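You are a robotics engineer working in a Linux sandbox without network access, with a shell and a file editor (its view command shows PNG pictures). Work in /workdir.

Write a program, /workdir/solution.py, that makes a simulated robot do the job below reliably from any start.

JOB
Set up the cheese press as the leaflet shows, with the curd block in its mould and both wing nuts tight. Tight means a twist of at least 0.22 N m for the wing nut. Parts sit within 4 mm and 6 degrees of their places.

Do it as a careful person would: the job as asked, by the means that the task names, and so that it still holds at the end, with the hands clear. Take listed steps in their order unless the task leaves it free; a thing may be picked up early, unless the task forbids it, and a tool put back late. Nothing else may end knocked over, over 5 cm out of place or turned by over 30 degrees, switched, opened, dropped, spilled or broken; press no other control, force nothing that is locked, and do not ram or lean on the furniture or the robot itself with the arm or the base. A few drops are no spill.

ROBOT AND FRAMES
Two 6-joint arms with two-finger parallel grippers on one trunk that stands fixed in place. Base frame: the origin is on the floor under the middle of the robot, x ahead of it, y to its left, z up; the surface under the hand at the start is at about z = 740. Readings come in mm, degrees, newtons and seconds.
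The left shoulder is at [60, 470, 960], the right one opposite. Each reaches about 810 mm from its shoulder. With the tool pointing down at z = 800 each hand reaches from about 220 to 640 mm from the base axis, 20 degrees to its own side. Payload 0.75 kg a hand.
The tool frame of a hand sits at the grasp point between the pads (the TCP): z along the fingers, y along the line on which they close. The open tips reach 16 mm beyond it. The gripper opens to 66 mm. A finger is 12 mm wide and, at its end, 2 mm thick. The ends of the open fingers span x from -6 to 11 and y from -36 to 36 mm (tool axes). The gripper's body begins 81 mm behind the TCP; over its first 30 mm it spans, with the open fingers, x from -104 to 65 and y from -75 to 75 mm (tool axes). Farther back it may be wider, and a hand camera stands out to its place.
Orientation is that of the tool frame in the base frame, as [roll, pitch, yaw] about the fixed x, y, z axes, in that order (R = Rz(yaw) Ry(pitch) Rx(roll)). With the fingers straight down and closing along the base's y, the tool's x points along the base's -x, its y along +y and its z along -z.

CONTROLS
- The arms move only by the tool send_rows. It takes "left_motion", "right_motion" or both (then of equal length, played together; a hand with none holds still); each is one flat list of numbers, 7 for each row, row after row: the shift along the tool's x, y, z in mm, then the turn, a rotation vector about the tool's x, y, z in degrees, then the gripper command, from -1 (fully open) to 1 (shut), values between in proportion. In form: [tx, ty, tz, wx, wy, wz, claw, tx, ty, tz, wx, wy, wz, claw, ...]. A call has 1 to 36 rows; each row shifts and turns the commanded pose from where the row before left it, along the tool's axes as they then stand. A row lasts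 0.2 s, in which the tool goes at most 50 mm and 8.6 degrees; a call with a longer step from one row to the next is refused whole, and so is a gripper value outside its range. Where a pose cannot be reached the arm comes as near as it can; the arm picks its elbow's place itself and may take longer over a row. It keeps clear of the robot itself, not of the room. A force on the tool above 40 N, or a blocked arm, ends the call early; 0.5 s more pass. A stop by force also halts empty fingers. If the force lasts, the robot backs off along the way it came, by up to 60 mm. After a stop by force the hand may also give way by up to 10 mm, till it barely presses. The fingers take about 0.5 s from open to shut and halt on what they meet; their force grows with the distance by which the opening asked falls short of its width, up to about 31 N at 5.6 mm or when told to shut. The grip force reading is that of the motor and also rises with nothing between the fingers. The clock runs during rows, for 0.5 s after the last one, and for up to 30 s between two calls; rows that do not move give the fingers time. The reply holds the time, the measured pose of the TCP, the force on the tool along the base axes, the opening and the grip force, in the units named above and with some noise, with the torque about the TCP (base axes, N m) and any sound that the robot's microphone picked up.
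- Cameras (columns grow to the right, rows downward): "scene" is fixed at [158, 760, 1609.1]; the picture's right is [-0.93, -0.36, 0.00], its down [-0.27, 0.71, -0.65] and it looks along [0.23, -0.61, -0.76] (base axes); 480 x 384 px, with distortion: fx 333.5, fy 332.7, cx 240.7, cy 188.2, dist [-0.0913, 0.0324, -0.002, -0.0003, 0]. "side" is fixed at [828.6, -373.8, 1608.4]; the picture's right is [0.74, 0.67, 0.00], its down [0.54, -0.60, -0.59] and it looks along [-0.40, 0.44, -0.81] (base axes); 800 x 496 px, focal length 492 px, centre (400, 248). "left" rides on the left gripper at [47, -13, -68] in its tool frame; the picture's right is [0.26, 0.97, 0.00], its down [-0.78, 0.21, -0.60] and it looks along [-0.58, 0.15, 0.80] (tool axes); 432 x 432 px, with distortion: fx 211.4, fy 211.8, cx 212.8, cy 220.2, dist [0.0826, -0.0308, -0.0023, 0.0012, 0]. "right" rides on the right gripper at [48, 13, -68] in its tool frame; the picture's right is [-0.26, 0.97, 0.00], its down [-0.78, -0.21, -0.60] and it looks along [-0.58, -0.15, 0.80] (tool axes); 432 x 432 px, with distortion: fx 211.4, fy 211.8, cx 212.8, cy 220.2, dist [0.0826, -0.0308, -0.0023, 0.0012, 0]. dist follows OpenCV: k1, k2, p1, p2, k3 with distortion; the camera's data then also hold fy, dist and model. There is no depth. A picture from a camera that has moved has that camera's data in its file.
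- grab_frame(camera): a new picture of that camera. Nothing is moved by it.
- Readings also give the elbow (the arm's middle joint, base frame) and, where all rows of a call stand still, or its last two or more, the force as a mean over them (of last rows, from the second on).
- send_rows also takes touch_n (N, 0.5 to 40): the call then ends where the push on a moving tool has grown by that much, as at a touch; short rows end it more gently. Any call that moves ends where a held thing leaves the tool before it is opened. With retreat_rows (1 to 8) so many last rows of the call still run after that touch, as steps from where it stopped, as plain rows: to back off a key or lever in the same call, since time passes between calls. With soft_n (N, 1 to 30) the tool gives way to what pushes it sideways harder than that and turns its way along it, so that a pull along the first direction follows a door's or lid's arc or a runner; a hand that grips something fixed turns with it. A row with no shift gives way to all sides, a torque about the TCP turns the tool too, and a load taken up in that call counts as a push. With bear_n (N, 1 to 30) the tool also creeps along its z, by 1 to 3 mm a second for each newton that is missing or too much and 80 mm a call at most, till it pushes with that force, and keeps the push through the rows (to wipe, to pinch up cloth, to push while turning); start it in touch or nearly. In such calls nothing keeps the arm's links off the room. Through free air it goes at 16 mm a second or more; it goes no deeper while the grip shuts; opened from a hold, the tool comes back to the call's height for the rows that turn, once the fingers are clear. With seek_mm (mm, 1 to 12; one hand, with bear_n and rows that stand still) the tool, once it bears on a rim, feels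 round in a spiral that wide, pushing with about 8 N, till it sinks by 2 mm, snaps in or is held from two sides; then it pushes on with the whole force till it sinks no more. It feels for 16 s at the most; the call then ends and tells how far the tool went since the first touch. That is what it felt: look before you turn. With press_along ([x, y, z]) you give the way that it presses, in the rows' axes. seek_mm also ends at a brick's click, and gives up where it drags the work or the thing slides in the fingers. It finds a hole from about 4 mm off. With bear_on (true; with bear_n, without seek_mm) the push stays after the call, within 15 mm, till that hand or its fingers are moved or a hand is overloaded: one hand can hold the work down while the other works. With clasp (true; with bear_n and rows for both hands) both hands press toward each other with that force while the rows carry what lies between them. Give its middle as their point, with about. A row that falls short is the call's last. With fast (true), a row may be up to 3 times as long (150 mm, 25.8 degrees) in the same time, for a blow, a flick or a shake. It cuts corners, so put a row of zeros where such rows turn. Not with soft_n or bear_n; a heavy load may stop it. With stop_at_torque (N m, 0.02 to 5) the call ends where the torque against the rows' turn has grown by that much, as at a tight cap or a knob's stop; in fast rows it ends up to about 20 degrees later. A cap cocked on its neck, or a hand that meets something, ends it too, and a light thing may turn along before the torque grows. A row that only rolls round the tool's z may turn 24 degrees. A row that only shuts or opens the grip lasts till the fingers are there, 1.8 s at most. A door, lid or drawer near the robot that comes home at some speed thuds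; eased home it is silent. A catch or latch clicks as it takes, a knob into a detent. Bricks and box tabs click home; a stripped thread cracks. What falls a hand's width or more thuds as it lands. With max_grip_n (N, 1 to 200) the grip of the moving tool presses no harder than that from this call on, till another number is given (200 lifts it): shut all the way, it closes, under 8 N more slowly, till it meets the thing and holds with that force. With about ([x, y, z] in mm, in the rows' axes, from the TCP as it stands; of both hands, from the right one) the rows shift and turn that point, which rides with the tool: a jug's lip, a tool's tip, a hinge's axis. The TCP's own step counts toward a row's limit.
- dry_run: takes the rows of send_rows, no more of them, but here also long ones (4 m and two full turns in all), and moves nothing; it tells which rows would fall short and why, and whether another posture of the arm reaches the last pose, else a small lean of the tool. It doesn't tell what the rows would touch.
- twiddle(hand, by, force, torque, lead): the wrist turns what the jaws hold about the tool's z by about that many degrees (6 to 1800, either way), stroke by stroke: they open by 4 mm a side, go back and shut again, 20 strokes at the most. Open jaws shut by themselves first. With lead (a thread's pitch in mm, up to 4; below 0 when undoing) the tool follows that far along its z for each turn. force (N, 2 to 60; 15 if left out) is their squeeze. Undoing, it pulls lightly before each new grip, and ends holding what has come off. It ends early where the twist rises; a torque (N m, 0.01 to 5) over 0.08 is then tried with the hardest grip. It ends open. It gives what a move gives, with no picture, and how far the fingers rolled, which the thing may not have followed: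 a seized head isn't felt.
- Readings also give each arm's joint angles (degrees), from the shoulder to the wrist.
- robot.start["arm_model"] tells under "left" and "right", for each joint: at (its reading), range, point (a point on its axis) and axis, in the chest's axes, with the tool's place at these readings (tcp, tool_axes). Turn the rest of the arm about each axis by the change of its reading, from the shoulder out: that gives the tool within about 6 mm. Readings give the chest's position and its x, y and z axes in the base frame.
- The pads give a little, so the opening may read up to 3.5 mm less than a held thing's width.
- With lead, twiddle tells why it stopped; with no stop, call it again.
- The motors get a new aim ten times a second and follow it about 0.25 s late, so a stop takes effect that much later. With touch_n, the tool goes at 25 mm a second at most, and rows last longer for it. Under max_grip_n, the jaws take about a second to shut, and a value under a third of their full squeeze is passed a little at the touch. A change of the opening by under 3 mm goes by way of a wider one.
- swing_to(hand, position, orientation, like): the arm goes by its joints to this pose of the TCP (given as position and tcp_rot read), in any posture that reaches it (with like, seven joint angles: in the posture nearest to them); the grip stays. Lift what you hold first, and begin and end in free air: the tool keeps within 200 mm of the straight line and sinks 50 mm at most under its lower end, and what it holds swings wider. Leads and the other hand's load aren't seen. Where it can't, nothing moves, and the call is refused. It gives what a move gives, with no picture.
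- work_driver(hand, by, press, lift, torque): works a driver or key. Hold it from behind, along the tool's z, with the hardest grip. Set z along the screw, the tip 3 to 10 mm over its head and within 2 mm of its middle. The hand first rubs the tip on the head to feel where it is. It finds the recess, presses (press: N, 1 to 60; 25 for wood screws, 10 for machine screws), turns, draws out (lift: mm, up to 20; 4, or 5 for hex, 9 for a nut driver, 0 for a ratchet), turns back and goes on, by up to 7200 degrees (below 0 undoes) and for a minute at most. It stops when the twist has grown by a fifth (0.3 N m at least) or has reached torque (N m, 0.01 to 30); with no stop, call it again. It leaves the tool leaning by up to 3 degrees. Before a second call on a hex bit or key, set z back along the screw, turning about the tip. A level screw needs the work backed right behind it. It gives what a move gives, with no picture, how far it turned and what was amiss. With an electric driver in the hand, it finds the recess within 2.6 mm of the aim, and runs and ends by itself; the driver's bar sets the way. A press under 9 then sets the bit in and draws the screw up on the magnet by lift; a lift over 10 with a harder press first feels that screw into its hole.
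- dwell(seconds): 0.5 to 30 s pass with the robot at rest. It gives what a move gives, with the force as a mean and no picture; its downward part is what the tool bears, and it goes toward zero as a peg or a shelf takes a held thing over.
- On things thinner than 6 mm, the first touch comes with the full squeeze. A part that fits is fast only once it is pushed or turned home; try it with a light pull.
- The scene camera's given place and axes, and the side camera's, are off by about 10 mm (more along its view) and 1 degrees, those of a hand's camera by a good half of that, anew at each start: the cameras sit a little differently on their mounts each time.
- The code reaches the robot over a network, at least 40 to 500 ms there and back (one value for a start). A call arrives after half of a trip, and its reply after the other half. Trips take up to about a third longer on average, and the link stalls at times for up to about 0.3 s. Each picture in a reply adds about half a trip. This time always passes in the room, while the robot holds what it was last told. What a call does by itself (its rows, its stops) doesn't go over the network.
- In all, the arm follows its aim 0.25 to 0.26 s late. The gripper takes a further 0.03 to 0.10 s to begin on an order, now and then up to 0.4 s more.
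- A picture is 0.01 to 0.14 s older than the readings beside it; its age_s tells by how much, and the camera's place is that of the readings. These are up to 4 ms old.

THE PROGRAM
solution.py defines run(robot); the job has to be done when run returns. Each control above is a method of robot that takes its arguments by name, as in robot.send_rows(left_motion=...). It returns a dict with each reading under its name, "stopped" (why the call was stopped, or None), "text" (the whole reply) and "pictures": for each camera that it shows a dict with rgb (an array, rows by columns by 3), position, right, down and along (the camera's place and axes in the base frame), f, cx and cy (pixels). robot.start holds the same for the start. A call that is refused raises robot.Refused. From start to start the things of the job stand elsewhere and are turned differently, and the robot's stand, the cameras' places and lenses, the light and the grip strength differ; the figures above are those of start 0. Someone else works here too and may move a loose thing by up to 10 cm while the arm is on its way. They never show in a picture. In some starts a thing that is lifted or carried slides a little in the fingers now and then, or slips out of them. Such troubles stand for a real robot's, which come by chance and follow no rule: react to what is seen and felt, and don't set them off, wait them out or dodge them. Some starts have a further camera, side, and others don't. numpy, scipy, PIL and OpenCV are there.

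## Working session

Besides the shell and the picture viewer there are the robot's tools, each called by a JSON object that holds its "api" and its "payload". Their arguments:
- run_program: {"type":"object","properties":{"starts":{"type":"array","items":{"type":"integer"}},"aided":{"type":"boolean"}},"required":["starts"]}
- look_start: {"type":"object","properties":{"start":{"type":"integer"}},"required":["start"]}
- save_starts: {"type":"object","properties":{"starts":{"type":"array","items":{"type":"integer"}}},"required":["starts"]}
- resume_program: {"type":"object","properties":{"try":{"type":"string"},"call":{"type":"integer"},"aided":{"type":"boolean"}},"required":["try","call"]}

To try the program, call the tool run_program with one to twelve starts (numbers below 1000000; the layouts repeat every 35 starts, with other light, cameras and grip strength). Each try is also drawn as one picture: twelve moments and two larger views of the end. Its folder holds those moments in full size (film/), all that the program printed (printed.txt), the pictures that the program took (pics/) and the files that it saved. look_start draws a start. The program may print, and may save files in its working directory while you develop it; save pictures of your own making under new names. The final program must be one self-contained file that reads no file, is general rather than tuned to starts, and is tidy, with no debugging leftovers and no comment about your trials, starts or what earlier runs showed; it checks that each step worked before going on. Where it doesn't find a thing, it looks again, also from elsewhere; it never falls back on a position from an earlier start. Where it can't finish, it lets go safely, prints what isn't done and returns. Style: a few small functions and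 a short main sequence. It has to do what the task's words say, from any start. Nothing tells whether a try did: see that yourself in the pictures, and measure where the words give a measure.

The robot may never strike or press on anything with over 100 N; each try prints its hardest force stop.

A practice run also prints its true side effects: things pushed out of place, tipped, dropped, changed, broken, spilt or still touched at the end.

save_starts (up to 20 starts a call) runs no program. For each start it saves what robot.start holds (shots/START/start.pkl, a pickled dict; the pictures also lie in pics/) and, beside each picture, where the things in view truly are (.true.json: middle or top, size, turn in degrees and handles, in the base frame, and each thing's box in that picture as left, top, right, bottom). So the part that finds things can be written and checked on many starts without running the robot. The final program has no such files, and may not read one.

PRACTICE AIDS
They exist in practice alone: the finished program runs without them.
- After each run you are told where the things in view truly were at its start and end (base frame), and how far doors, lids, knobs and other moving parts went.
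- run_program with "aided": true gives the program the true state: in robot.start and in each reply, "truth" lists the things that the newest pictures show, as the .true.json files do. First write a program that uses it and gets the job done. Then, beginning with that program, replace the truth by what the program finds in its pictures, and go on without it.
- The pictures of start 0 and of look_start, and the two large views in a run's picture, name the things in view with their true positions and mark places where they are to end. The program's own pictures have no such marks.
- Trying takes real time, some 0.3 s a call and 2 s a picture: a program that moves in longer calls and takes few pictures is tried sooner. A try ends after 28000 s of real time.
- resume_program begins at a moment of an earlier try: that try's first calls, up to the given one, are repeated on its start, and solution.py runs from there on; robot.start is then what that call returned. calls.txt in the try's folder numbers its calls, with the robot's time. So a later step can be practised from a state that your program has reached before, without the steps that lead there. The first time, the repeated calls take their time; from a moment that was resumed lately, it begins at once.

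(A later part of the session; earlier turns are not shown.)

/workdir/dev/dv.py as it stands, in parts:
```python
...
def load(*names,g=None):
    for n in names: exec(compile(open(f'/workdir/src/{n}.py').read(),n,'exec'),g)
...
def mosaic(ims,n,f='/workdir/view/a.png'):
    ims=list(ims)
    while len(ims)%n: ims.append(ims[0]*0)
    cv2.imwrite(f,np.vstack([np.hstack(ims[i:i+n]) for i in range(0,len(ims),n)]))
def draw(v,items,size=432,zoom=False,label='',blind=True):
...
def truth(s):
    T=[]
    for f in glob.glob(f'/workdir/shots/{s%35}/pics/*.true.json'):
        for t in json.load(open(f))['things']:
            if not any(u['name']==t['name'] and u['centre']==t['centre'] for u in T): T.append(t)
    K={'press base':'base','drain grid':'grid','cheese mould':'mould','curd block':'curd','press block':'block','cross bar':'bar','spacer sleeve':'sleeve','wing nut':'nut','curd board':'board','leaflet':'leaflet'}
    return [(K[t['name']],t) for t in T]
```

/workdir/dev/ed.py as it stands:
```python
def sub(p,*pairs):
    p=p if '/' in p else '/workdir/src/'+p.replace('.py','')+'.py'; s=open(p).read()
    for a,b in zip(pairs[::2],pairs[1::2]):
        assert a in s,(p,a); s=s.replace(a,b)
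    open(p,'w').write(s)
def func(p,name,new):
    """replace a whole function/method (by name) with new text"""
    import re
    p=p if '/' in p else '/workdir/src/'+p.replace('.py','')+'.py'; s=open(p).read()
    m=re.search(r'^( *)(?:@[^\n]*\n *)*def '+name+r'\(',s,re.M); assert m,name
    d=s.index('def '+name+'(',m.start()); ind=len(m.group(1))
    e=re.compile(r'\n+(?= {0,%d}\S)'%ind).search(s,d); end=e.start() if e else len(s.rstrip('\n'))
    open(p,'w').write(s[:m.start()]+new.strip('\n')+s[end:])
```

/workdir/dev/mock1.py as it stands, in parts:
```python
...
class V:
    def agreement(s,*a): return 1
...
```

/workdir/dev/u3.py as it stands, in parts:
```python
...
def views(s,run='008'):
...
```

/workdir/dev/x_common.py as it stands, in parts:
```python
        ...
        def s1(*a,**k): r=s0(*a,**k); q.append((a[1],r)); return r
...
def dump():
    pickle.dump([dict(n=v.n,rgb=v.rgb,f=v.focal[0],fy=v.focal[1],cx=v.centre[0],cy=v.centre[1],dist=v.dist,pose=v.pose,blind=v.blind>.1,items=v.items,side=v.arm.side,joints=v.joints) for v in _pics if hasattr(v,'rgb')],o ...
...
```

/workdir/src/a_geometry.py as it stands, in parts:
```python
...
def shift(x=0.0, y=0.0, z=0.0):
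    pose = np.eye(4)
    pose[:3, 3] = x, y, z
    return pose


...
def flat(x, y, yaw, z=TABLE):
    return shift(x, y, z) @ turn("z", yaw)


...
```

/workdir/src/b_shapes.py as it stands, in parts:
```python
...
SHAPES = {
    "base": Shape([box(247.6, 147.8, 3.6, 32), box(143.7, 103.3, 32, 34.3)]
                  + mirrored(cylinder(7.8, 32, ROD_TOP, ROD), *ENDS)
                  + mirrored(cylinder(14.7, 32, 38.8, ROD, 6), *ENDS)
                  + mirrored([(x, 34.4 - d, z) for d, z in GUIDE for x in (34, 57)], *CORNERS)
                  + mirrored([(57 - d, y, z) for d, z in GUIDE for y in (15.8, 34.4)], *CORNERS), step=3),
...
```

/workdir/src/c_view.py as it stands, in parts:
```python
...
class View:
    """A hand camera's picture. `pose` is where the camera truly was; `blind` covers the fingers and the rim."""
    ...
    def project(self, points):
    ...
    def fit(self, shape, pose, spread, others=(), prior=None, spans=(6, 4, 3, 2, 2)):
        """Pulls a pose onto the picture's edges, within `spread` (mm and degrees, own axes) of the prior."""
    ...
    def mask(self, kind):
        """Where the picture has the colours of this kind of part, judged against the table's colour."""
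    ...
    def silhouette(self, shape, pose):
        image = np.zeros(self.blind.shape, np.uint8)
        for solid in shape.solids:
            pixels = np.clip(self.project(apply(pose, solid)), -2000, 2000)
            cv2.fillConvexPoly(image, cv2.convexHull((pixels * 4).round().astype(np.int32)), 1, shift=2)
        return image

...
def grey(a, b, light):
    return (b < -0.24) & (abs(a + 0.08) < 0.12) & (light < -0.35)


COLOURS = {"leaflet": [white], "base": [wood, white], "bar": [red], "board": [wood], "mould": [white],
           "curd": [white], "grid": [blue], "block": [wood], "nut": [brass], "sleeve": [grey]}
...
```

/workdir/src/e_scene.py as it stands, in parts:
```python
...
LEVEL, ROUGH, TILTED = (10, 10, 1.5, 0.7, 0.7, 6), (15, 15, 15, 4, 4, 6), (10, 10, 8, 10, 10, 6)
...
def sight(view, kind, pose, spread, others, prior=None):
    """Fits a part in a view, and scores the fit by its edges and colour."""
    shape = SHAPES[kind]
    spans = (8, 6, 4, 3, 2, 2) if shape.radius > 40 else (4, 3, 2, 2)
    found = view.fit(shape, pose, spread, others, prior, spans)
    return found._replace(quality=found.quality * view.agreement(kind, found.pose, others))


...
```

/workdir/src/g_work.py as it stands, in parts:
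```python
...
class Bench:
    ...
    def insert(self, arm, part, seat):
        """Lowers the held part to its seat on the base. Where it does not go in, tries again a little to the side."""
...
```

View /workdir/view/a.png

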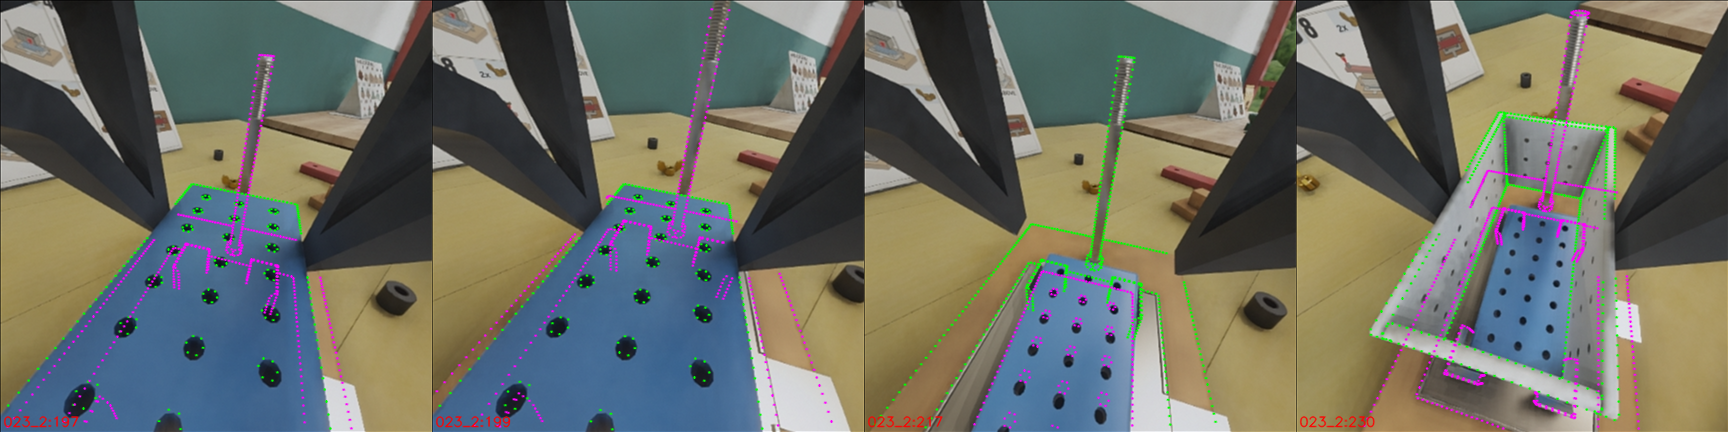

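```bash
cd /workdir; cat runs/023_start10/trace.txt | cut -c1-420 | head -40; cat runs/023_start10/printed.txt; sed -n 62,85p runs/023_start5/trace.txt | cut -c1-150; tail -25 runs/023_start2/trace.txt | cut -c1-170
```

```text
   0  persist survey
   0   survey
  26    relocate sleeve(560,-300,740|0 t0)
  28     see sleeve [4.6 -1.6 0.0 -0.0 0.0 -0.1] q0.00 sh0.81
  28     MISS
 107     !! Stuck the sleeve cannot be found 
 107  withdraw
 109  cpu 33
Gave up: the sleeve cannot be found. Not done: find the parts, uncover the grid, place the base, fit the grid, fit the mould, fit the curd, fit the block, fit the bar, fit the right sleeve, fit the left sleeve, screw on the right nut, screw on the left nut, tighten the right nut, tighten the left nut, check the right nut, check the left nut.
 232      wrigg j6 -13.3 [356.4 -61.1 808.8] F[-2.2 5.5 2.8] M0.05 lag 0.3 w56.9
 235    sunk [3.1 -3.1 3.8] F [-0.2 2.9 10.2]
 239   see base [4.4 -0.2 -0.1 -0.1 -0.1 -0.1] q0.50 sh0.41
 239   CHECK grid [-2.8 -0.4 4.9 0.5 -1.4 -0.1] q0.30 sh0.69
 239  persist install mould
 239   pick mould(392,336,740|117 t0) L0 c0.2 ->(342,-43,787|-52 t0)
 241    see mould [3.6 0.9 -0.2 -0.2 -0.5 0.1] q0.66 sh1.00
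 247    sunk [-1.5 2.3 0.8] F [0.4 -0.2 1.5]
 253   insert
 256    held [-2.3 0.3 -1.6 -0.0 0.7 -0.0] w 57.0 q0.62
 256    see base [0.1 0.8 0.0 -0.0 0.0 0.2] q0.39 sh0.34
 258    held [0.3 0.1 -0.0 0.1 -0.9 -0.1] w 57.0 q0.64
 258    see base [0.1 -0.2 -0.2 -0.1 0.1 0.0] q0.38 sh0.29
 261    sunk [2.1 0.2 -1.9] F [0.1 -1.9 4.8]
 268    trimmed [1.1 0.4 -5.4]
 270    sunk [1.0 -1.0 9.3] F [-0.5 3.1 17.8]
 271      wrigg j6 -10.9 [342.0 -44.3 842.6] F[-3.4 9.5 3.5] M0.01 lag -0.2 w57.0
 273    sunk [1.6 -2.3 9.5] F [2.0 0.8 15.7]
 274      wrigg j6 -10.7 [340.4 -42.5 842.2] F[-3.4 9.3 2.1] M-0.06 lag -0.4 w57.0
 276    sunk [0.4 -1.4 9.2] F [-1.1 4.7 16.1]
 277      wrigg j6 -11.0 [341.3 -43.6 842.4] F[-0.8 5.0 3.0] M-0.06 lag -0.1 w57.0
 279    sunk [0.6 -1.6 9.1] F [0.0 5.1 14.1]
 280      wrigg j6 -10.9 [341.6 -44.1 842.4] F[0.4 3.8 4.5] M-0.05 lag -0.2 w57.0
 282    sunk [0.4 -1.6 9.0] F [1.3 2.3 16.6]
 889    see block [0.1 -0.1 0.4 -0.6 -0.3 0.0] q0.53 sh1.00
 901    sunk [-3.4 -2.7 -0.4] F [0.3 0.1 1.7]
 911   insert
 913    held [-0.6 -0.2 -0.1 0.3 3.5 0.1] w 21.2 q0.38
 913    see base [0.2 -1.9 -0.1 -0.1 0.2 0.2] q0.30 sh0.17
 914    !! Mishap the arm was held up 
 916   put_down
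 925    sunk [-5.3 3.0 0.1] F [-0.2 -0.5 5.2]
 929    see block [-1.9 7.4 1.0 -0.6 -0.6 -1.3] q0.58 sh0.98
 929   relocate base(333,-52,741|125 t1)
 931    see base [0.2 1.9 0.2 -0.1 -0.1 -0.2] q0.34 sh0.56
 931    at base(332,-53,741|125 t1)
 931   pick block(348,-271,741|33 t1) R0 c0.4 ->(331,-52,828|125 t1)
 933    see block [0.2 0.0 0.4 -0.8 -0.2 -0.2] q0.48 sh1.00
 940    sunk [-2.2 -1.2 0.3] F [-0.7 0.7 0.8]
 946   insert
 948    held [-0.4 -0.1 -0.2 0.1 3.0 0.4] w 20.8 q0.40
 948    see base [0.0 -2.1 -0.4 0.1 0.1 0.1] q0.33 sh0.13
 949    !! Mishap the arm was held up 
 950   !! Stuck it went wrong too often 
 950  withdraw
 951   put_down
 960    sunk [-5.2 2.7 -0.2] F [1.4 1.4 5.8]
 964    see block [-4.0 5.3 0.8 -0.7 -0.6 0.9] q0.57 sh0.95
 966  cpu 183
```

```bash
cd /workdir; cat dev/dv.py; python3 - <<'E'
import sys; sys.path.insert(0,'dev')
from dv import *
print(truth(10))
E
ls runs/023_start10/pics | head -50 | tr '\n' ' '; head -c 1500 runs/023_start10/calls.txt
```

```text
import pickle,glob,sys,time,json
import numpy as np
np.set_printoptions(suppress=True,linewidth=200,precision=2)
def load(*names,g=None):
    for n in names: exec(compile(open(f'/workdir/src/{n}.py').read(),n,'exec'),g)
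load('a_geometry','b_shapes','c_view',g=globals())
def mosaic(ims,n,f='/workdir/view/a.png'):
    ims=list(ims)
    while len(ims)%n: ims.append(ims[0]*0)
    cv2.imwrite(f,np.vstack([np.hstack(ims[i:i+n]) for i in range(0,len(ims),n)]))
def draw(v,items,size=432,zoom=False,label='',blind=True):
    P=[(v.outline(s,T)[1],c) for s,T,c in items]; c=np.array([215.5,215.5]); r=216
    if zoom and sum(len(p) for p,_ in P):
        uv=np.vstack([p for p,_ in P]); c=(uv.min(0)+uv.max(0))/2; r=np.ptp(uv,axis=0).max()/2+10
    s=size/2/r; M=np.array([[-s,0,size/2+s*c[0]],[0,-s,size/2+s*c[1]]])
    im=v.rgb[...,::-1].copy()
    if blind: im[...,2]=np.clip(im[...,2]+40*v.blind,0,255)
    im=cv2.warpAffine(im,M,(size,size),flags=cv2.INTER_CUBIC if s>=1 else cv2.INTER_AREA)
    for p,col in P:
        for u in p: cv2.circle(im,tuple(((M@np.r_[u,1])*8).round().astype(int).tolist()),5,col,-1,cv2.LINE_AA,3)
    cv2.putText(im,label,(3,size-6),0,.45,(0,0,255),1,cv2.LINE_AA)
    return im
def toolpose(r,h): return frame(r[h+'_position'],Rotation.from_euler('xyz',r[h+'_tcp_rot'],degrees=True).as_matrix())
def truth(s):
    T=[]
    for f in glob.glob(f'/workdir/shots/{s%35}/pics/*.true.json'):
        for t in json.load(open(f))['things']:
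            if not any(u['name']==t['name'] and u['centre']==t['centre'] for u in T): T.append(t)
    K={'press base':'base','drain grid':'grid','cheese mould':'mould','curd block':'curd','press block':'block','cross bar':'bar','spacer sleeve':'sleeve','wing nut':'nut','curd board':'board','leaflet':'leaflet'}
    return [(K[t['name']],t) for t in T]
[('base', {'name': 'press base', 'centre': [397.0, 43.0, 827.0], 'size': [250.0, 150.0, 175.0], 'yaw': 70.0, 'tilt': 0, 'foot_top_z': [740.0, 915.0], 'box': [339, 151, 462, 320]}), ('grid', {'name': 'drain grid', 'centre': [605.0, 319.0, 746.0], 'size': [104.0, 58.0, 12.0], 'yaw': -166.0, 'tilt': 0, 'foot_top_z': [740.0, 752.0], 'box': [356, 399, 437, 482]}), ('mould', {'name': 'cheese mould', 'centre': [423.0, 265.0, 765.0], 'size': [104.0, 58.0, 50.0], 'yaw': 14.0, 'tilt': 0, 'foot_top_z': [740.0, 790.0], 'box': [436, 298, 508, 380]}), ('curd', {'name': 'curd block', 'centre': [477.0, 406.0, 772.0], 'size': [92.0, 46.0, 40.0], 'yaw': 62.0, 'tilt': 0, 'foot_top_z': [752.0, 792.0], 'box': [488, 383, 545, 463]}), ('block', {'name': 'press block', 'centre': [332.0, -240.0, 760.0], 'size': [94.0, 48.0, 40.0], 'yaw': -119.0, 'tilt': 0, 'foot_top_z': [740.0, 780.0], 'box': [326, 150, 353, 188]}), ('bar', {'name': 'cross bar', 'centre': [611.0, 55.0, 749.0], 'size': [220.0, 36.0, 18.0], 'yaw': 56.0, 'tilt': 0, 'foot_top_z': [740.0, 758.0], 'box': [275, 265, 309, 380]}), ('sleeve', {'name': 'spacer sleeve', 'centre': [510.0, -225.0, 750.0], 'size': [22.0, 22.0, 20.0], 'yaw': 157.0, 'tilt': 0, 'foot_top_z': [740.0, 760.0], 'box': [260, 199, 273, 213]}), ('sleeve', {'name': 'spacer sleeve', 'centre': [659.0, -129.0, 750.0], 'size': [22.0, 22.0, 20.0], 'yaw': 92.0, 'tilt': 0, 'foot_top_z': [740.0, 760.0], 'box': [209, 257, 224, 274]}),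 ('nut', {'name': 'wing nut', 'centre': [561.0, -308.0, 752.0], 'size': [46.0, 18.0, 24.0], 'yaw': 179.0, 'tilt': 0, 'foot_top_z': [740.0, 764.0], 'box': [212, 186, 235, 202]}), ('nut', {'name': 'wing nut', 'centre': [455.0, -211.0, 752.0], 'size': [46.0, 18.0, 24.0], 'yaw': 40.0, 'tilt': 0, 'foot_top_z': [740.0, 764.0], 'box': [290, 187, 300, 206]}), ('board', {'name': 'curd board', 'centre': [426.0, 428.0, 746.0], 'size': [90.0, 140.0, 12.0], 'yaw': -84.0, 'tilt': 0, 'foot_top_z': [740.0, 752.0], 'box': [492, 372, 607, 481]})]
000_left.json 000_left.png 000_right.json 000_right.png 000_scene.json 000_scene.png 000_side.json 000_side.png 004_left.json 004_left.png 006_left.json 006_left.png 008_left.json 008_left.png 011_left.json 011_left.png 013_left.json 013_left.png 015_left.json 015_left.png 019_right.json 019_right.png 021_right.json 021_right.png 024_right.json 024_right.png 026_right.json 026_right.png 028_right.json 028_right.png 031_right.json 031_right.png 034_right.json 034_right.png 036_right.json 036_right.png 039_right.json 039_right.png 041_right.json 041_right.png 043_right.json 043_right.png 046_right.json 046_right.png 048_right.json 048_right.png 050_right.json 050_right.png 053_right.json 053_right.png 1 3.1 s send_rows
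2 6.3 s send_rows
3 6.4 s grab_frame
4 8.9 s send_rows
5 9.0 s grab_frame
6 11.0 s send_rows
7 11.1 s grab_frame
8 13.2 s send_rows
9 13.2 s grab_frame
10 15.5 s send_rows
11 15.6 s grab_frame
12 17.6 s send_rows
13 17.7 s grab_frame
14 20.0 s send_rows
15 21.4 s send_rows
16 21.4 s grab_frame
17 23.9 s send_rows
18 24.0 s grab_frame
19 26.1 s send_rows
20 26.2 s grab_frame
21 28.3 s send_rows
22 28.3 s grab_frame
23 30.6 s send_rows
24 30.7 s grab_frame
25 32.7 s send_rows
26 32.8 s grab_frame
27 62.1 s send_rows
28 62.2 s grab_frame
29 65.0 s send_rows
30 65.1 s grab_frame
31 67.8 s send_rows
32 67.9 s grab_frame
33 70.2 s send_rows
34 70.3 s grab_frame
35 71.9 s send_rows
36 72.1 s grab_frame
37 74.0 s send_rows
38 74.0 s grab_frame
39 76.9 s send_rows
40 77.0 s grab_frame
41 79.0 s send_rows
42 79.0 s grab_frame
43 80.9 s send_rows
44 81.0 s grab_frame
45 83.9 s send_rows
46 84.0 s grab_frame
47 86.0 s send_rows
48 86.1 s grab_frame
49 87.8 s send_rows
50 87.9 s grab_frame
51 89.4 s send_rows
52 92.6 s send_rows
53 92.6 s grab_frame
54 94.3 s send_rows
55 94.4 s grab_frame
56 96.3 s send_rows
57 96.3 s grab_frame
58 99.2 s send_rows
59 99.3 s grab_frame
60 101.2 s send_rows
61 101.3 s grab_frame
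62 103.1 s send_rows
63 103.2 s grab_frame
64 106.1 s send_rows
65 106.2 s grab_frame
66 108.3 s send_rows
67 108.3 s grab_frame
68 109.8 s send_rows
69 109.9 s grab_frame
70 111.3 s send_rows
71 114.1 s send_rows
72 114.2 s grab_frame
73 115.9 s send_rows
74 116
```

```bash
cd /workdir; cat > dev/s1.py <<'E'
# s1.py RUN_START : show survey views with the true places of small parts
import sys; sys.path.insert(0,'dev')
from dv import *
load('d_arm','e_scene',g=globals())
r=sys.argv[1]; s=int(r.split('_')[1]); kind=sys.argv[2]
D=pickle.load(open(f'runs/{r.split("_")[0]}_start{s}/views.pkl','rb'))
ims=[]
for d in D[:int(sys.argv[3]) if len(sys.argv)>3 else 12]:
    v=View(d); v.pose=d['pose']; v.blind=d['blind'].astype(np.float32)
    for k,t in truth(s):
        if k!=kind: continue
        T=flat(*t['centre'][:2],t['yaw']); u=v.project(T[:3,3]+(0,0,10))
        if not(5<u[0]<427 and 5<u[1]<427) or v.blind[int(u[1]),int(u[0])]>0: continue
        f=sight(v,kind,T,LEVEL,[]); print(d['n'],t['centre'],'q%.2f sh%.2f ag%.2f'%(f.quality,f.share,v.agreement(kind,f.pose)),(f.pose-T)[:3,3])
        a=draw(v,[(SHAPES[k],f.pose,(0,255,0))],size=160,zoom=True,label=str(d['n']),blind=False)
        w=View(d); w.pose=v.pose; w.blind=v.blind; m=v.mask(kind)>0; w.rgb=w.rgb.copy(); w.rgb[m]=(0,0,255)
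        ims.append(np.vstack([a,draw(w,[(SHAPES[k],f.pose,(0,255,0))],size=160,zoom=True,blind=False)]))
mosaic(ims[:20],min(len(ims),10))
E
python3 dev/s1.py 023_10 sleeve 13
```

```text
7 [659.0, -129.0, 750.0] q0.19 sh1.00 ag0.37 [-2.09 -9.24 -0.44]
9 [659.0, -129.0, 750.0] q0.20 sh1.00 ag0.32 [-3.64 -8.86 -0.48]
18 [510.0, -225.0, 750.0] q0.40 sh1.00 ag0.49 [-4.34 -5.83 -0.74]
18 [659.0, -129.0, 750.0] q0.28 sh1.00 ag0.39 [-2.02 -8.31 -0.74]
20 [510.0, -225.0, 750.0] q0.38 sh0.54 ag0.49 [-5.39 -5.89 -0.2 ]
20 [659.0, -129.0, 750.0] q0.20 sh1.00 ag0.29 [-2.88 -8.23 -0.55]
22 [510.0, -225.0, 750.0] q0.07 sh1.00 ag0.35 [ 0.03 -1.68  0.05]
24 [510.0, -225.0, 750.0] q0.17 sh1.00 ag0.43 [-0.21  0.48 -0.06]
28 [510.0, -225.0, 750.0] q0.23 sh1.00 ag0.55 [-0.59 -0.8   0.02]
```

View /workdir/view/a.png

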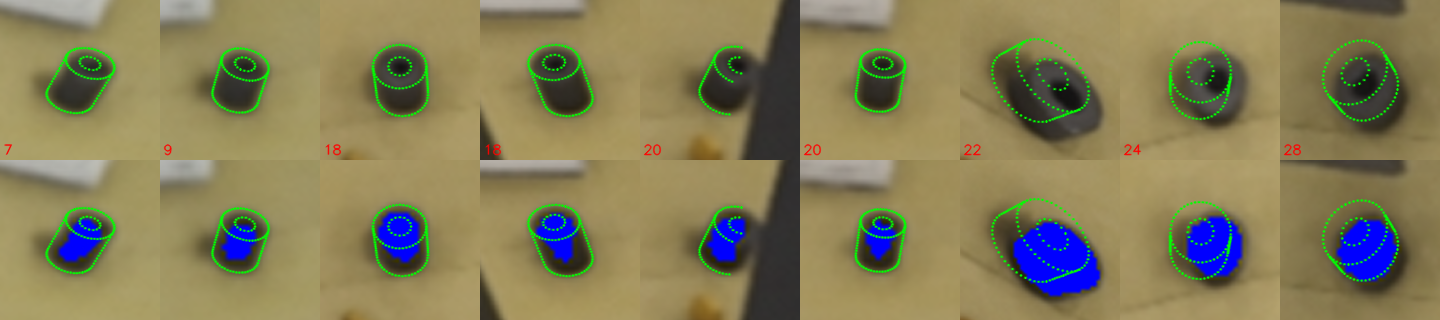

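```bash
cd /workdir; cat > dev/s2.py <<'E'
import sys; sys.path.insert(0,'dev')
from dv import *
load('d_arm','e_scene',g=globals())
kind=sys.argv[1]
out=[]
for f in sorted(glob.glob('runs/02[1-3]_start*/views.pkl')):
    s=int(f.split('start')[1].split('/')[0]); D=pickle.load(open(f,'rb'))[:12]
    for d in D:
        v=View(d); v.pose=d['pose']; v.blind=d['blind'].astype(np.float32)
        for k,t in truth(s):
            if k!=kind: continue
            T=flat(*t['centre'][:2],t['yaw']); u=v.project(T[:3,3]+(0,0,10))
            if not(12<u[0]<420 and 12<u[1]<420) or v.blind[int(u[1]),int(u[0])]>0: continue
            best=max((v.fit(SHAPES[k],shift(a,b)@T,LEVEL,spans=(4,3,2,2)) for a in(-8,-4,0,4,8) for b in(-8,-4,0,4,8)),key=lambda f:f.quality+v.agreement(k,f.pose))
            if best.share>.9 and best.quality>.4 and v.agreement(k,best.pose)>.15:
                ins=v.silhouette(SHAPES[k],best.pose); ar=(cv2.dilate(ins,np.ones((13,13)))>cv2.dilate(ins,np.ones((3,3))))&(v.blind==0); ins=cv2.erode(ins,np.ones((2,2)))>0
                out.append((f,d['n'],best.quality,v.tints[:,ins].T,v.tints[:,ar].T))
pickle.dump(out,open(f'/tmp/{kind}.pkl','wb')); print(len(out))
E
time python3 dev/s2.py sleeve
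python3 - <<'E'
import pickle,numpy as np,cv2
o=pickle.load(open('/tmp/sleeve.pkl','rb'))
I=np.vstack([x[3] for x in o]); A=np.vstack([x[4] for x in o])
im=np.zeros((400,800,3),np.uint8)
for c,X in((1,I),(2,A)):
    H=np.histogram2d(X[:,2],X[:,1],bins=(100,100),range=((-2,.5),(-.8,.4)))[0]; im[:,:400,c]=cv2.resize(np.clip(np.log1p(H)*50,0,255),(400,400),interpolation=0)
    H=np.histogram2d(X[:,2],X[:,0],bins=(100,100),range=((-2,.5),(-.4,.4)))[0]; im[:,400:,c]=cv2.resize(np.clip(np.log1p(H)*50,0,255),(400,400),interpolation=0)
cv2.imwrite('/workdir/view/a.png',im)
for name,g in dict(old=lambda a,b,l:(b<-.24)&(abs(a+.08)<.12)&(l<-.35),n1=lambda a,b,l:(b+.2*l<-.3)&(abs(a+.05)<.15)&(l<-.35),n2=lambda a,b,l:(b+.3*l<-.35)&(abs(a+.05)<.15)&(l<-.35),n3=lambda a,b,l:(b+.4*l<-.4)&(abs(a+.05)<.15)&(l<-.35),n4=lambda a,b,l:(b+.3*l<-.3)&(abs(a+.05)<.15)&(l<-.35)).items():
    ag=np.array([g(*x[3].T).mean()-g(*x[4].T).mean() for x in o]); print(name,np.percentile(ag,[1,5,25,50]).round(2),np.percentile(ag*[x[2] for x in o],[1,5,25,50]).round(2))
E
```

```text
99
old [0.3  0.32 0.49 0.6 ] [0.23 0.26 0.41 0.51]
n1 [0.49 0.54 0.68 0.76] [0.38 0.43 0.57 0.64]
n2 [0.54 0.58 0.71 0.79] [0.42 0.46 0.59 0.67]
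n3 [0.56 0.61 0.73 0.82] [0.44 0.49 0.62 0.68]
n4 [0.62 0.65 0.79 0.85] [0.49 0.52 0.66 0.71]
real	0m22.969s
user	0m22.167s
sys	0m0.799s
```

View /workdir/view/a.png

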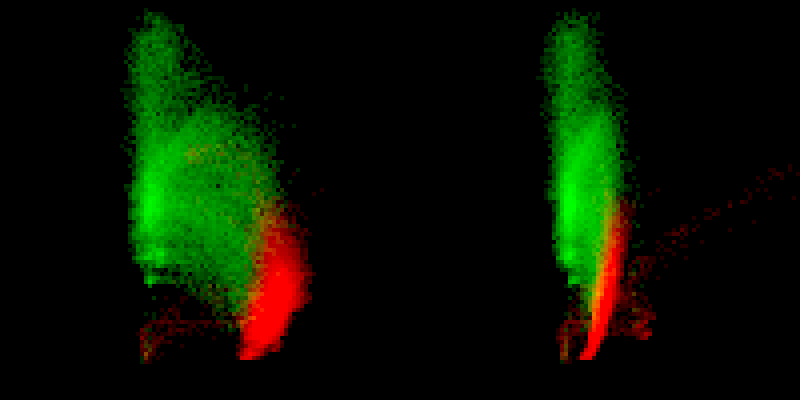

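```bash
cd /workdir; python3 - <<'E'
import sys; sys.path.insert(0,'dev')
from ed import *
sub('c_view','return (b < -0.24) & (abs(a + 0.08) < 0.12) & (light < -0.35)','return (b + 0.3 * light < -0.3) & (abs(a + 0.05) < 0.15) & (light < -0.35)')
E
(for k in nut block grid; do python3 dev/s2.py $k; done) & (for k in mould curd bar; do python3 dev/s2.py $k; done); wait
python3 - <<'E'
import sys; sys.path.insert(0,'dev')
from dv import *
ims=[]
for kind in 'nut block grid mould curd bar'.split():
    o=pickle.load(open(f'/tmp/{kind}.pkl','rb'))
    I=np.vstack([x[3] for x in o]); A=np.vstack([x[4] for x in o])
    im=np.zeros((500,250,3),np.uint8)
    for c,X in((1,I),(2,A)):
        H=np.histogram2d(X[:,2],X[:,1],bins=(100,100),range=((-2,.8),(-1.2,1.2)))[0]; im[:250,:,c]=cv2.resize(np.clip(np.log1p(H)*40,0,255),(250,250),interpolation=0)
        H=np.histogram2d(X[:,0],X[:,1],bins=(100,100),range=((-.8,1.2),(-1.2,1.2)))[0]; im[250:,:,c]=cv2.resize(np.clip(np.log1p(H)*40,0,255),(250,250),interpolation=0)
    cv2.putText(im,kind,(3,12),0,.5,(255,255,255)); ims.append(im)
    g=COLOURS[kind][0]; ag=np.array([g(*x[3].T).mean()-g(*x[4].T).mean() for x in o]); print(kind,np.percentile(ag,[1,5,25,50]).round(2),np.percentile(ag*[x[2] for x in o],[1,5,25,50]).round(2))
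mosaic(ims,6)
E
```

```text
29
102
33
35
32
40
nut [0.6  0.65 0.87 0.93] [0.37 0.41 0.58 0.66]
block [0.94 0.94 0.97 0.98] [0.39 0.39 0.44 0.57]
grid [0.76 0.88 0.92 0.94] [0.41 0.46 0.62 0.77]
mould [0.92 0.92 0.94 0.98] [0.49 0.54 0.63 0.67]
curd [0.74 0.79 0.93 0.97] [0.33 0.34 0.46 0.58]
bar [0.47 0.83 0.91 0.93] [0.38 0.69 0.81 0.87]
```

View /workdir/view/a.png

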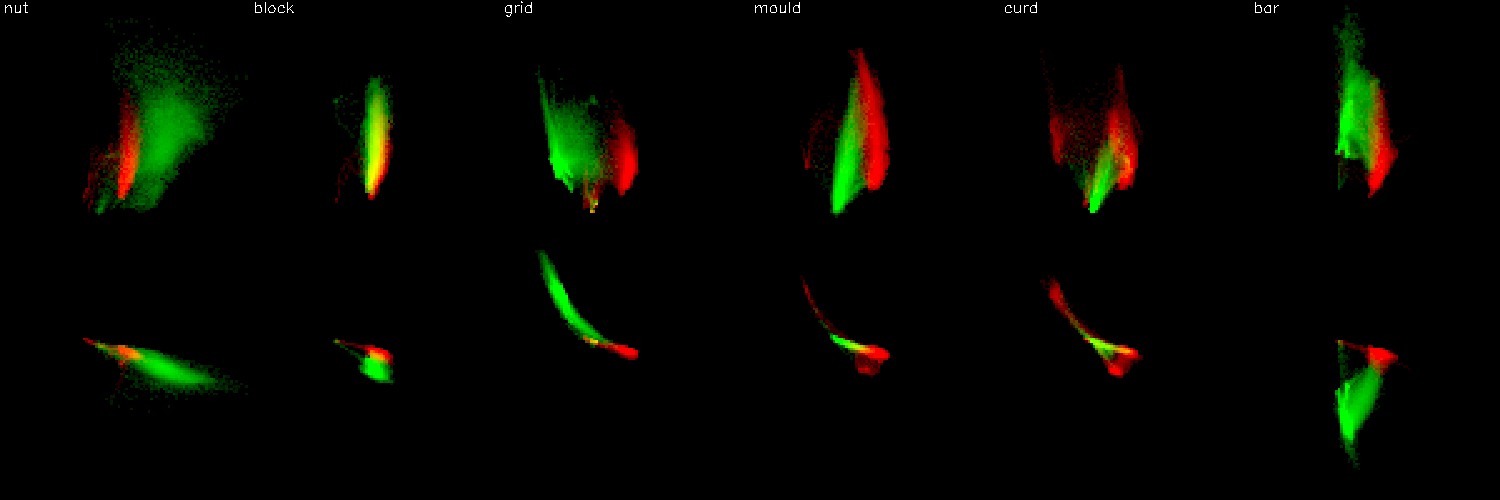

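```bash
cd /workdir; for d in runs/02[0-3]_start*; do echo "== $d $(tail -1 $d/printed.txt | cut -c1-60)"; grep -h "!!" $d/trace.txt | sed 's/^ *[0-9]* *!! //' | sort | uniq -c | tr -s ' ' | paste -sd';' | sed 's/Mishap//g' | cut -c1-400; done; grep -h -B4 -A6 "left the fingers" runs/02[0-3]_start*/trace.txt | cut -c1-130 | head -90
```

```text
== runs/020_start0 ValueError: min() iterable argument is empty

== runs/021_start0 Trying again: the grid is not where it was.
 1  the grid is not where it was 
== runs/021_start13 Gave up: it went wrong too often. Not done: screw on the lef
 16  the nut is not where it was ; 1 Stuck it went wrong too often 
== runs/021_start18 Gave up: it went wrong too often. Not done: screw on the lef
 1  the mould was not caught ; 1  the nut is not on its rod ; 15  the nut is not where it was ; 1 Stuck it went wrong too often 
== runs/021_start20 The press is set up.
 2  the block is not where it was ; 2  the nut was not caught by its hub 
== runs/021_start26 Trying again: the bar is not where it was.
 12  the bar is not where it was ; 1  the fingers do not get round the mould ; 1  the nut is not where it was 
== runs/021_start32 Gave up: there is no room for the nut. Not done: screw on th
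 1  the nut has shifted in the fingers ; 1  the part has left the fingers ; 1 Stuck there is no room for the nut 
== runs/021_start4 Trying again: the sleeve is not where it was.
 1  the bar is not where it was ; 2  the base is not where it was ; 1  the mould is not where it was ; 1  the part has left the fingers ; 1  the sleeve is not where it was 
== runs/021_start7 Gave up: it went wrong too often. Not done: screw on the rig
 15  the arm was held up ; 1  the sleeve is not where it was ; 1 Stuck it went wrong too often 
== runs/022_start32 
 4  the nut is not where it was 
== runs/022_start6 
 5  the nut is not where it was 
== runs/022_start8 
 3  the nut is not where it was 
== runs/022_start9 
 5  the nut is not where it was 
== runs/023_start1 The press is set up.
 1  the mould is not where it was ; 1  the part has left the fingers ; 2  the sleeve is not where it was 
== runs/023_start10 Gave up: the sleeve cannot be found. Not done: find the part
 1 Stuck the sleeve cannot be found 
== runs/023_start11 The press is set up.
 1  the fingers do not get round the mould 
== runs/023_start2 Gave up: it went wrong too often. Not done: fit the block, f
 8  the arm was held up ; 1  the mould cannot reach its seat in this grip ; 5  the mould has shifted in the fingers ; 1  the mould is not where it was ; 1  the mould is too far for this grip ; 1 Stuck it went wrong too often 
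== runs/023_start3 The press is set up.
 1  the nut was not caught 
== runs/023_start5 Gave up: the curd is out of reach. Not done: fit the curd, f
 7  the curd is not where it was ; 1  the curd was not caught ; 1  the mould has shifted in the fingers ; 1 Stuck the curd is out of reach 
 450    held [3.0 0.1 2.1 -0.2 -0.3 -0.3] w 13.2 q0.50
 450    see base [-0.6 -2.4 -0.5 -0.7 -0.1 -0.1] q0.58 sh0.52
 452    held [0.4 -0.1 -0.1 -0.2 -0.3 0.2] w 13.1 q0.52
 452    see base [0.4 0.2 -0.1 -0.2 -0.1 -0.0] q0.53 sh0.49
 455    !! Mishap the part has left the fingers 
 456   relocate base(334,-49,742|129 t1)
 458    see base [-1.2 1.9 -0.2 -0.0 0.5 0.0] q0.62 sh0.55
 458    at base(333,-51,742|129 t1)
 458   relocate nut(388,-118,740|-171 t0)
 460    see nut [-0.0 0.0 0.0 0.0 0.0 -0.0] q0.00 sh0.00
 460    MISS
--
  26   pick grid(306,24,740|63 t0) L0 c2.2 ->(270,230,740|-94 t0)
  29    see grid [-2.8 1.0 -0.4 0.2 0.1 0.0] q0.97 sh1.00
  34    sunk [-0.1 1.4 -1.8] F [0.0 1.2 1.3]
  36    STOP left stopped in row 3 (left hand): the held thing left the tool; the commanded pose is now the measured one
  36    !! Mishap the part has left the fingers 
  37   relocate grid(305,22,740|63 t0)
  39    see grid [2.1 -1.9 0.3 -0.1 0.2 -1.1] q0.70 sh1.00
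  39    at grid(307,23,740|62 t0)
  39   pick grid(307,23,740|62 t0) L0 c2.2 ->(270,230,740|-94 t0)
  41    see grid [-2.2 4.1 -0.8 -0.1 0.1 0.3] q0.98 sh0.99
  46    sunk [0.1 -3.5 0.9] F [-1.0 2.4 1.8]
--
 147   turn 303 [1.3 -0.3 -2.3] F[-1.8 -1.8 7.4] M0.07 j6 165 w16.8
 149   pull [-1.6 2.0 2.5] F[-2.5 -0.7 -13.0] M0.05 j6 165 w16.8 [([382.0, -120.0, 928.0], 58.0, 1)]
 150  TRIAL (0, 0) spiral
 151  STOP right stopped in row 6 (right hand): the held thing left the tool; the commanded pose is now the measured one
 151  mishap the part has left the fingers
 152  relocate nut(381,-121,740|-89 t0)
 154   see nut [-0.0 0.0 0.0 0.0 0.0 -0.0] q0.00 sh0.00
 154   MISS
 156   at nut(431,28,740|-100 t0)
 156  pick nut(431,28,740|-100 t0) L20 c21.9 ->(240,-130,740|-118 t0)
 159   see nut [0.0 0.4 0.0 -0.0 0.0 0.3] q0.00 sh1.00
--
 257    see curd [2.6 -1.9 0.1 -1.6 2.1 0.5] q0.70 sh1.00
 262    sunk [-1.2 1.1 -0.1] F [0.0 0.2 2.3]
 264   insert
 265    STOP left stopped in row 12 (left hand): the held thing left the tool; the commanded pose is now the measured one
 265    !! Mishap the part has left the fingers 
 266   relocate curd(442,69,740|-50 t0)
 268    see curd [-1.9 0.9 -0.2 0.0 -0.1 0.0] q0.00 sh1.00
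 268    MISS
 270    at curd(490,194,742|-46 t7)
 270   pick curd(490,194,742|-46 t7) L10 c2.5 ->(338,-52,789|-55 t1)
 272    see curd [1.3 -1.7 -2.9 -3.3 7.3 2.3] q0.65 sh1.00
```

```bash
cd /workdir; awk '/persist run_down 1/{f=1} f' runs/023_start3/trace.txt | grep -v "straddle" | awk '/roll/{r[++n]=$0; next} {if(n){print r[n-1]; print r[n]; n=0} print}' | sed -n '/persist tighten -1/,$p' | sed 's/  */ /g; s/\[[0-9][0-9][0-9][^]]*\]//; s/ F\[[^]]*\]//; s/tight j6//' | cut -c1-60 | paste -sd'|' | cut -c1-5000; awk '/persist run_down/{print} /roll/{print}' runs/023_start3/trace.txt | sed 's/  */ /g' | cut -c1-120 | sed -n '1,40p'
```

```text
 669 persist tighten -1| 669 tighten| 673 NUT nut [-0.9 -0.8 2.9 -0.0 0.1 -4.3] q0.81 sh1.00| 676 sunk [1.8 -0.7 -0.2] F [0.3 0.5 1.8]| 680 STOP right stopped in row 19 (right hand): the torque g|| 680 roll 2086 j6 25.9  M0.01 lag 0.0 w26.0| 686  2.4  M-0.01 lag 0.4 w26.2| 687  7.0  M-0.01 lag 0.7 w26.2| 688  12.2  M0.05 lag 0.4 w26.2| 689  17.2  M0.01 lag 0.4 w26.2| 690  22.1  M0.02 lag 0.5 w26.2| 691  26.5  M0.09 lag 1.1 w26.2| 692  30.7  M0.20 lag 1.9 w26.6| 693  34.0  M0.16 lag 1.5 w26.6| 694  36.7  M0.23 lag 1.8 w26.8| 695  39.9  M0.22 lag 1.6 w26.8| 696  42.7  M0.23 lag 1.8 w26.9| 697  45.6  M0.27 lag 1.9 w26.9| 698  48.4  M0.23 lag 2.0 w26.7| 699  51.5  M0.26 lag 2.0 w26.7| 700  54.3  M0.28 lag 2.1 w26.7| 701  57.2  M0.25 lag 2.2 w26.8| 702  60.2  M0.27 lag 2.2 w26.8| 703  63.2  M0.30 lag 2.3 w27.1| 704  66.1  M0.28 lag 2.2 w27.1| 705  69.0  M0.26 lag 2.4 w27.1| 706  71.8  M0.29 lag 2.6 w27.0| 707  74.8  M0.32 lag 2.6 w27.0| 708  77.9  M0.32 lag 2.5 w27.0| 709  81.0  M0.33 lag 2.4 w27.1| 710  83.6  M0.37 lag 2.8 w27.1|| 710 roll 2145 j6 83.6  M0.37 lag 2.8 w27.1| 713 persist tighten 1| 713 tighten| 718 NUT nut [-0.8 0.0 0.3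 0.0 -0.0 -8.5] q0.78 sh0.98| 721 sunk [1.0 -1.0 0.8] F [0.2 0.5 0.6]| 727  -31.0  M0.02 lag 0.3 w25.9| 728  -26.1  M0.01 lag 0.4 w25.9| 729  -21.3  M0.00 lag 0.5 w25.9| 730  -16.3  M0.05 lag 0.5 w26.2| 731  -11.9  M0.15 lag 1.0 w26.0| 732  -10.4  M0.35 lag 2.5 w26.5| 733  -9.2  M0.68 lag 4.3 w27.3|| 733 roll 2210 j6 -9.2  M0.68 lag 4.3 w27.3| 734 STOP left stopped in row 2 (left hand): the held thing | 736 persist tighten -1| 736 tighten| 741 NUT nut [0.9 -0.5 -1.4 -0.0 0.1 -1.4] q0.77 sh0.94| 744 sunk [0.2 0.7 -0.1] F [0.6 0.6 0.7]| 748  -116.0  M0.00 lag 0.5 w25.9| 749  -111.0  M0.00 lag 0.5 w25.9| 750  -106.2  M0.05 lag 0.7 w25.9| 751  -101.2  M0.01 lag 0.8 w26.2| 752  -96.4  M0.04 lag 1.0 w26.7| 753  -93.2  M0.36 lag 2.8 w27.0|| 753 roll 2146 j6 -93.2  M0.36 lag 2.8 w27.0| 754 STOP right stopped in row 2 (right hand): the held thin| 756 persist tighten 1| 756 tighten| 761 NUT nut [0.1 -0.0 -0.1 0.0 -0.0 -0.6] q0.75 sh0.98| 763 sunk [0.2 0.4 -0.7] F [0.8 -1.1 1.1]| 767  -30.3  M0.01 lag -0.4 w26.0| 768  -25.4  M-0.01 lag -0.2 w26.0| 769  -20.6  M0.02 lag -0.1 w26.0| 770  -15.6  M0.05 lag -0.2 w26.0| 771  -11.2  M0.08 lag 0.4 w26.1| 772  -9.5  M0.59 lag 3.7 w27.0|| 772 roll 2210 j6 -9.5  M0.59 lag 3.7 w27.0| 776 TRUTH [(' base', , 128.0, 0), (' grid', [335.0, -45.0, | 779 NUT nut [0.2 -0.2 -0.2 0.0 -0.0 -0.3] q0.76 sh0.97| 782 sunk [-1.9 -1.5 0.5] F [0.6 -1.3 1.3]| 788 over j6 -25.1  M0.00 lag -0.2 w25.9| 789 over j6 -22.1  M0.03 lag -0.2 w25.9| 790 over j6 -18.9  M0.00 lag -0.5 w25.9| 791 over j6 -15.9  M0.00 lag -0.5 w25.9| 792 over j6 -12.9  M0.03 lag -0.5 w25.9| 793 over j6 -10.3  M0.04 lag -0.1 w26.2| 794 over j6 -8.3  M0.22 lag 0.9 w26.3| 795 over j6 -7.4  M0.54 lag 2.9 w26.5| 796 over j6 -6.2  M0.81 lag 4.7 w26.6| 796 p_width: 66.0|right_grasp_force: 0.0|right_joint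 angles: [-2.1, -30.6, 0.0, 126.0, -2.5, 83.6, -5|right_elbow: [-42.5, -465.9, 1245.3]|left joints allow a turn about the tool's z of: |chest position: [0.1, -0.1, 960.0]|chest axes: [[1.0, 0.0, 0.0], [0.0, 1.0, 0.0], [0.0, 0.0, 1.| 799 withdraw| 801 cpu 85
 481 persist run_down -1 1900
 538 roll 430 j6 164.6 [392.2 -115.8 924.1] F[-1.0 -0.2 2.2] M0.05 lag 0.0 w25.8
 542 roll 610 j6 164.6 [390.2 -115.8 921.4] F[-1.6 -1.6 -0.5] M0.04 lag -0.1 w26.0
 546 roll 789 j6 164.0 [390.8 -114.9 921.2] F[1.1 2.6 0.4] M0.03 lag 0.4 w25.9
 550 roll 970 j6 164.5 [390.8 -115.5 920.5] F[-0.1 1.4 -1.0] M0.09 lag 0.1 w26.2
 554 roll 1150 j6 164.5 [390.7 -114.8 920.6] F[1.3 1.1 0.9] M0.02 lag 0.1 w26.2
 558 roll 1330 j6 164.3 [390.8 -116.1 920.8] F[-1.4 -1.6 -0.5] M0.02 lag -0.1 w26.0
 562 roll 1510 j6 164.4 [390.7 -115.7 920.3] F[1.0 1.5 1.1] M0.05 lag 0.1 w26.0
 566 roll 1689 j6 164.0 [390.7 -115.2 920.3] F[0.7 1.7 1.9] M0.03 lag 0.1 w26.1
 571 roll 1870 j6 164.7 [390.4 -115.7 920.0] F[0.8 1.8 -0.3] M0.05 lag -0.3 w26.0
 576 roll 2050 j6 164.3 [390.6 -115.5 920.1] F[1.0 0.4 -0.3] M0.03 lag -0.1 w26.2
 577 persist run_down 1
 621 roll 413 j6 164.9 [282.6 23.4 919.4] F[-0.9 3.1 -0.8] M0.02 lag 0.6 w25.8
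 625 roll 592 j6 164.7 [283.0 23.9 918.2] F[0.0 -0.6 0.2] M0.03 lag 0.5 w25.9
 629 roll 772 j6 164.5 [283.1 23.8 917.5] F[0.4 0.2 1.6] M0.06 lag 0.7 w25.9
 633 roll 952 j6 164.4 [283.2 23.9 917.6] F[-0.5 -0.4 0.5] M0.06 lag 0.8 w26.1
 637 roll 1132 j6 164.6 [282.8 23.5 917.1] F[0.5 -1.5 1.1] M0.11 lag 0.8 w26.0
 641 roll 1312 j6 164.3 [282.6 23.7 917.1] F[-1.3 3.2 0.5] M0.02 lag 0.8 w26.5
 645 roll 1492 j6 164.8 [282.7 23.7 917.0] F[0.9 -2.1 1.5] M0.04 lag 0.6 w26.0
 649 roll 1671 j6 164.2 [282.1 23.9 915.9] F[0.3 0.2 -1.3] M0.10 lag 0.8 w26.2
 654 roll 1852 j6 164.9 [282.7 23.9 916.3] F[-0.4 0.4 0.6] M0.03 lag 0.3 w26.2
 659 roll 2031 j6 164.4 [282.8 24.1 916.3] F[-0.7 1.8 0.2] M0.08 lag 0.5 w26.0
 664 roll 2210 j6 163.2 [282.7 23.9 916.0] F[-0.4 -0.6 -0.4] M0.17 lag 1.3 w26.5
 668 roll 2210 j6 -16.7 [282.9 22.6 916.4] F[-0.4 1.1 -1.4] M-0.01 lag 0.0 w25.7
 680 roll 2086 j6 25.9 [392.4 -115.3 921.2] F[-2.1 -1.7 -0.5] M0.01 lag 0.0 w26.0
 710 roll 2145 j6 83.6 [391.4 -116.3 921.4] F[5.3 6.0 -2.9] M0.37 lag 2.8 w27.1
 733 roll 2210 j6 -9.2 [282.3 21.5 922.7] F[-5.3 7.3 1.9] M0.68 lag 4.3 w27.3
 753 roll 2146 j6 -93.2 [388.7 -113.8 922.2] F[-4.6 -6.7 0.0] M0.36 lag 2.8 w27.0
 772 roll 2210 j6 -9.5 [283.9 21.4 922.4] F[-4.9 7.9 0.2] M0.59 lag 3.7 w27.0
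```

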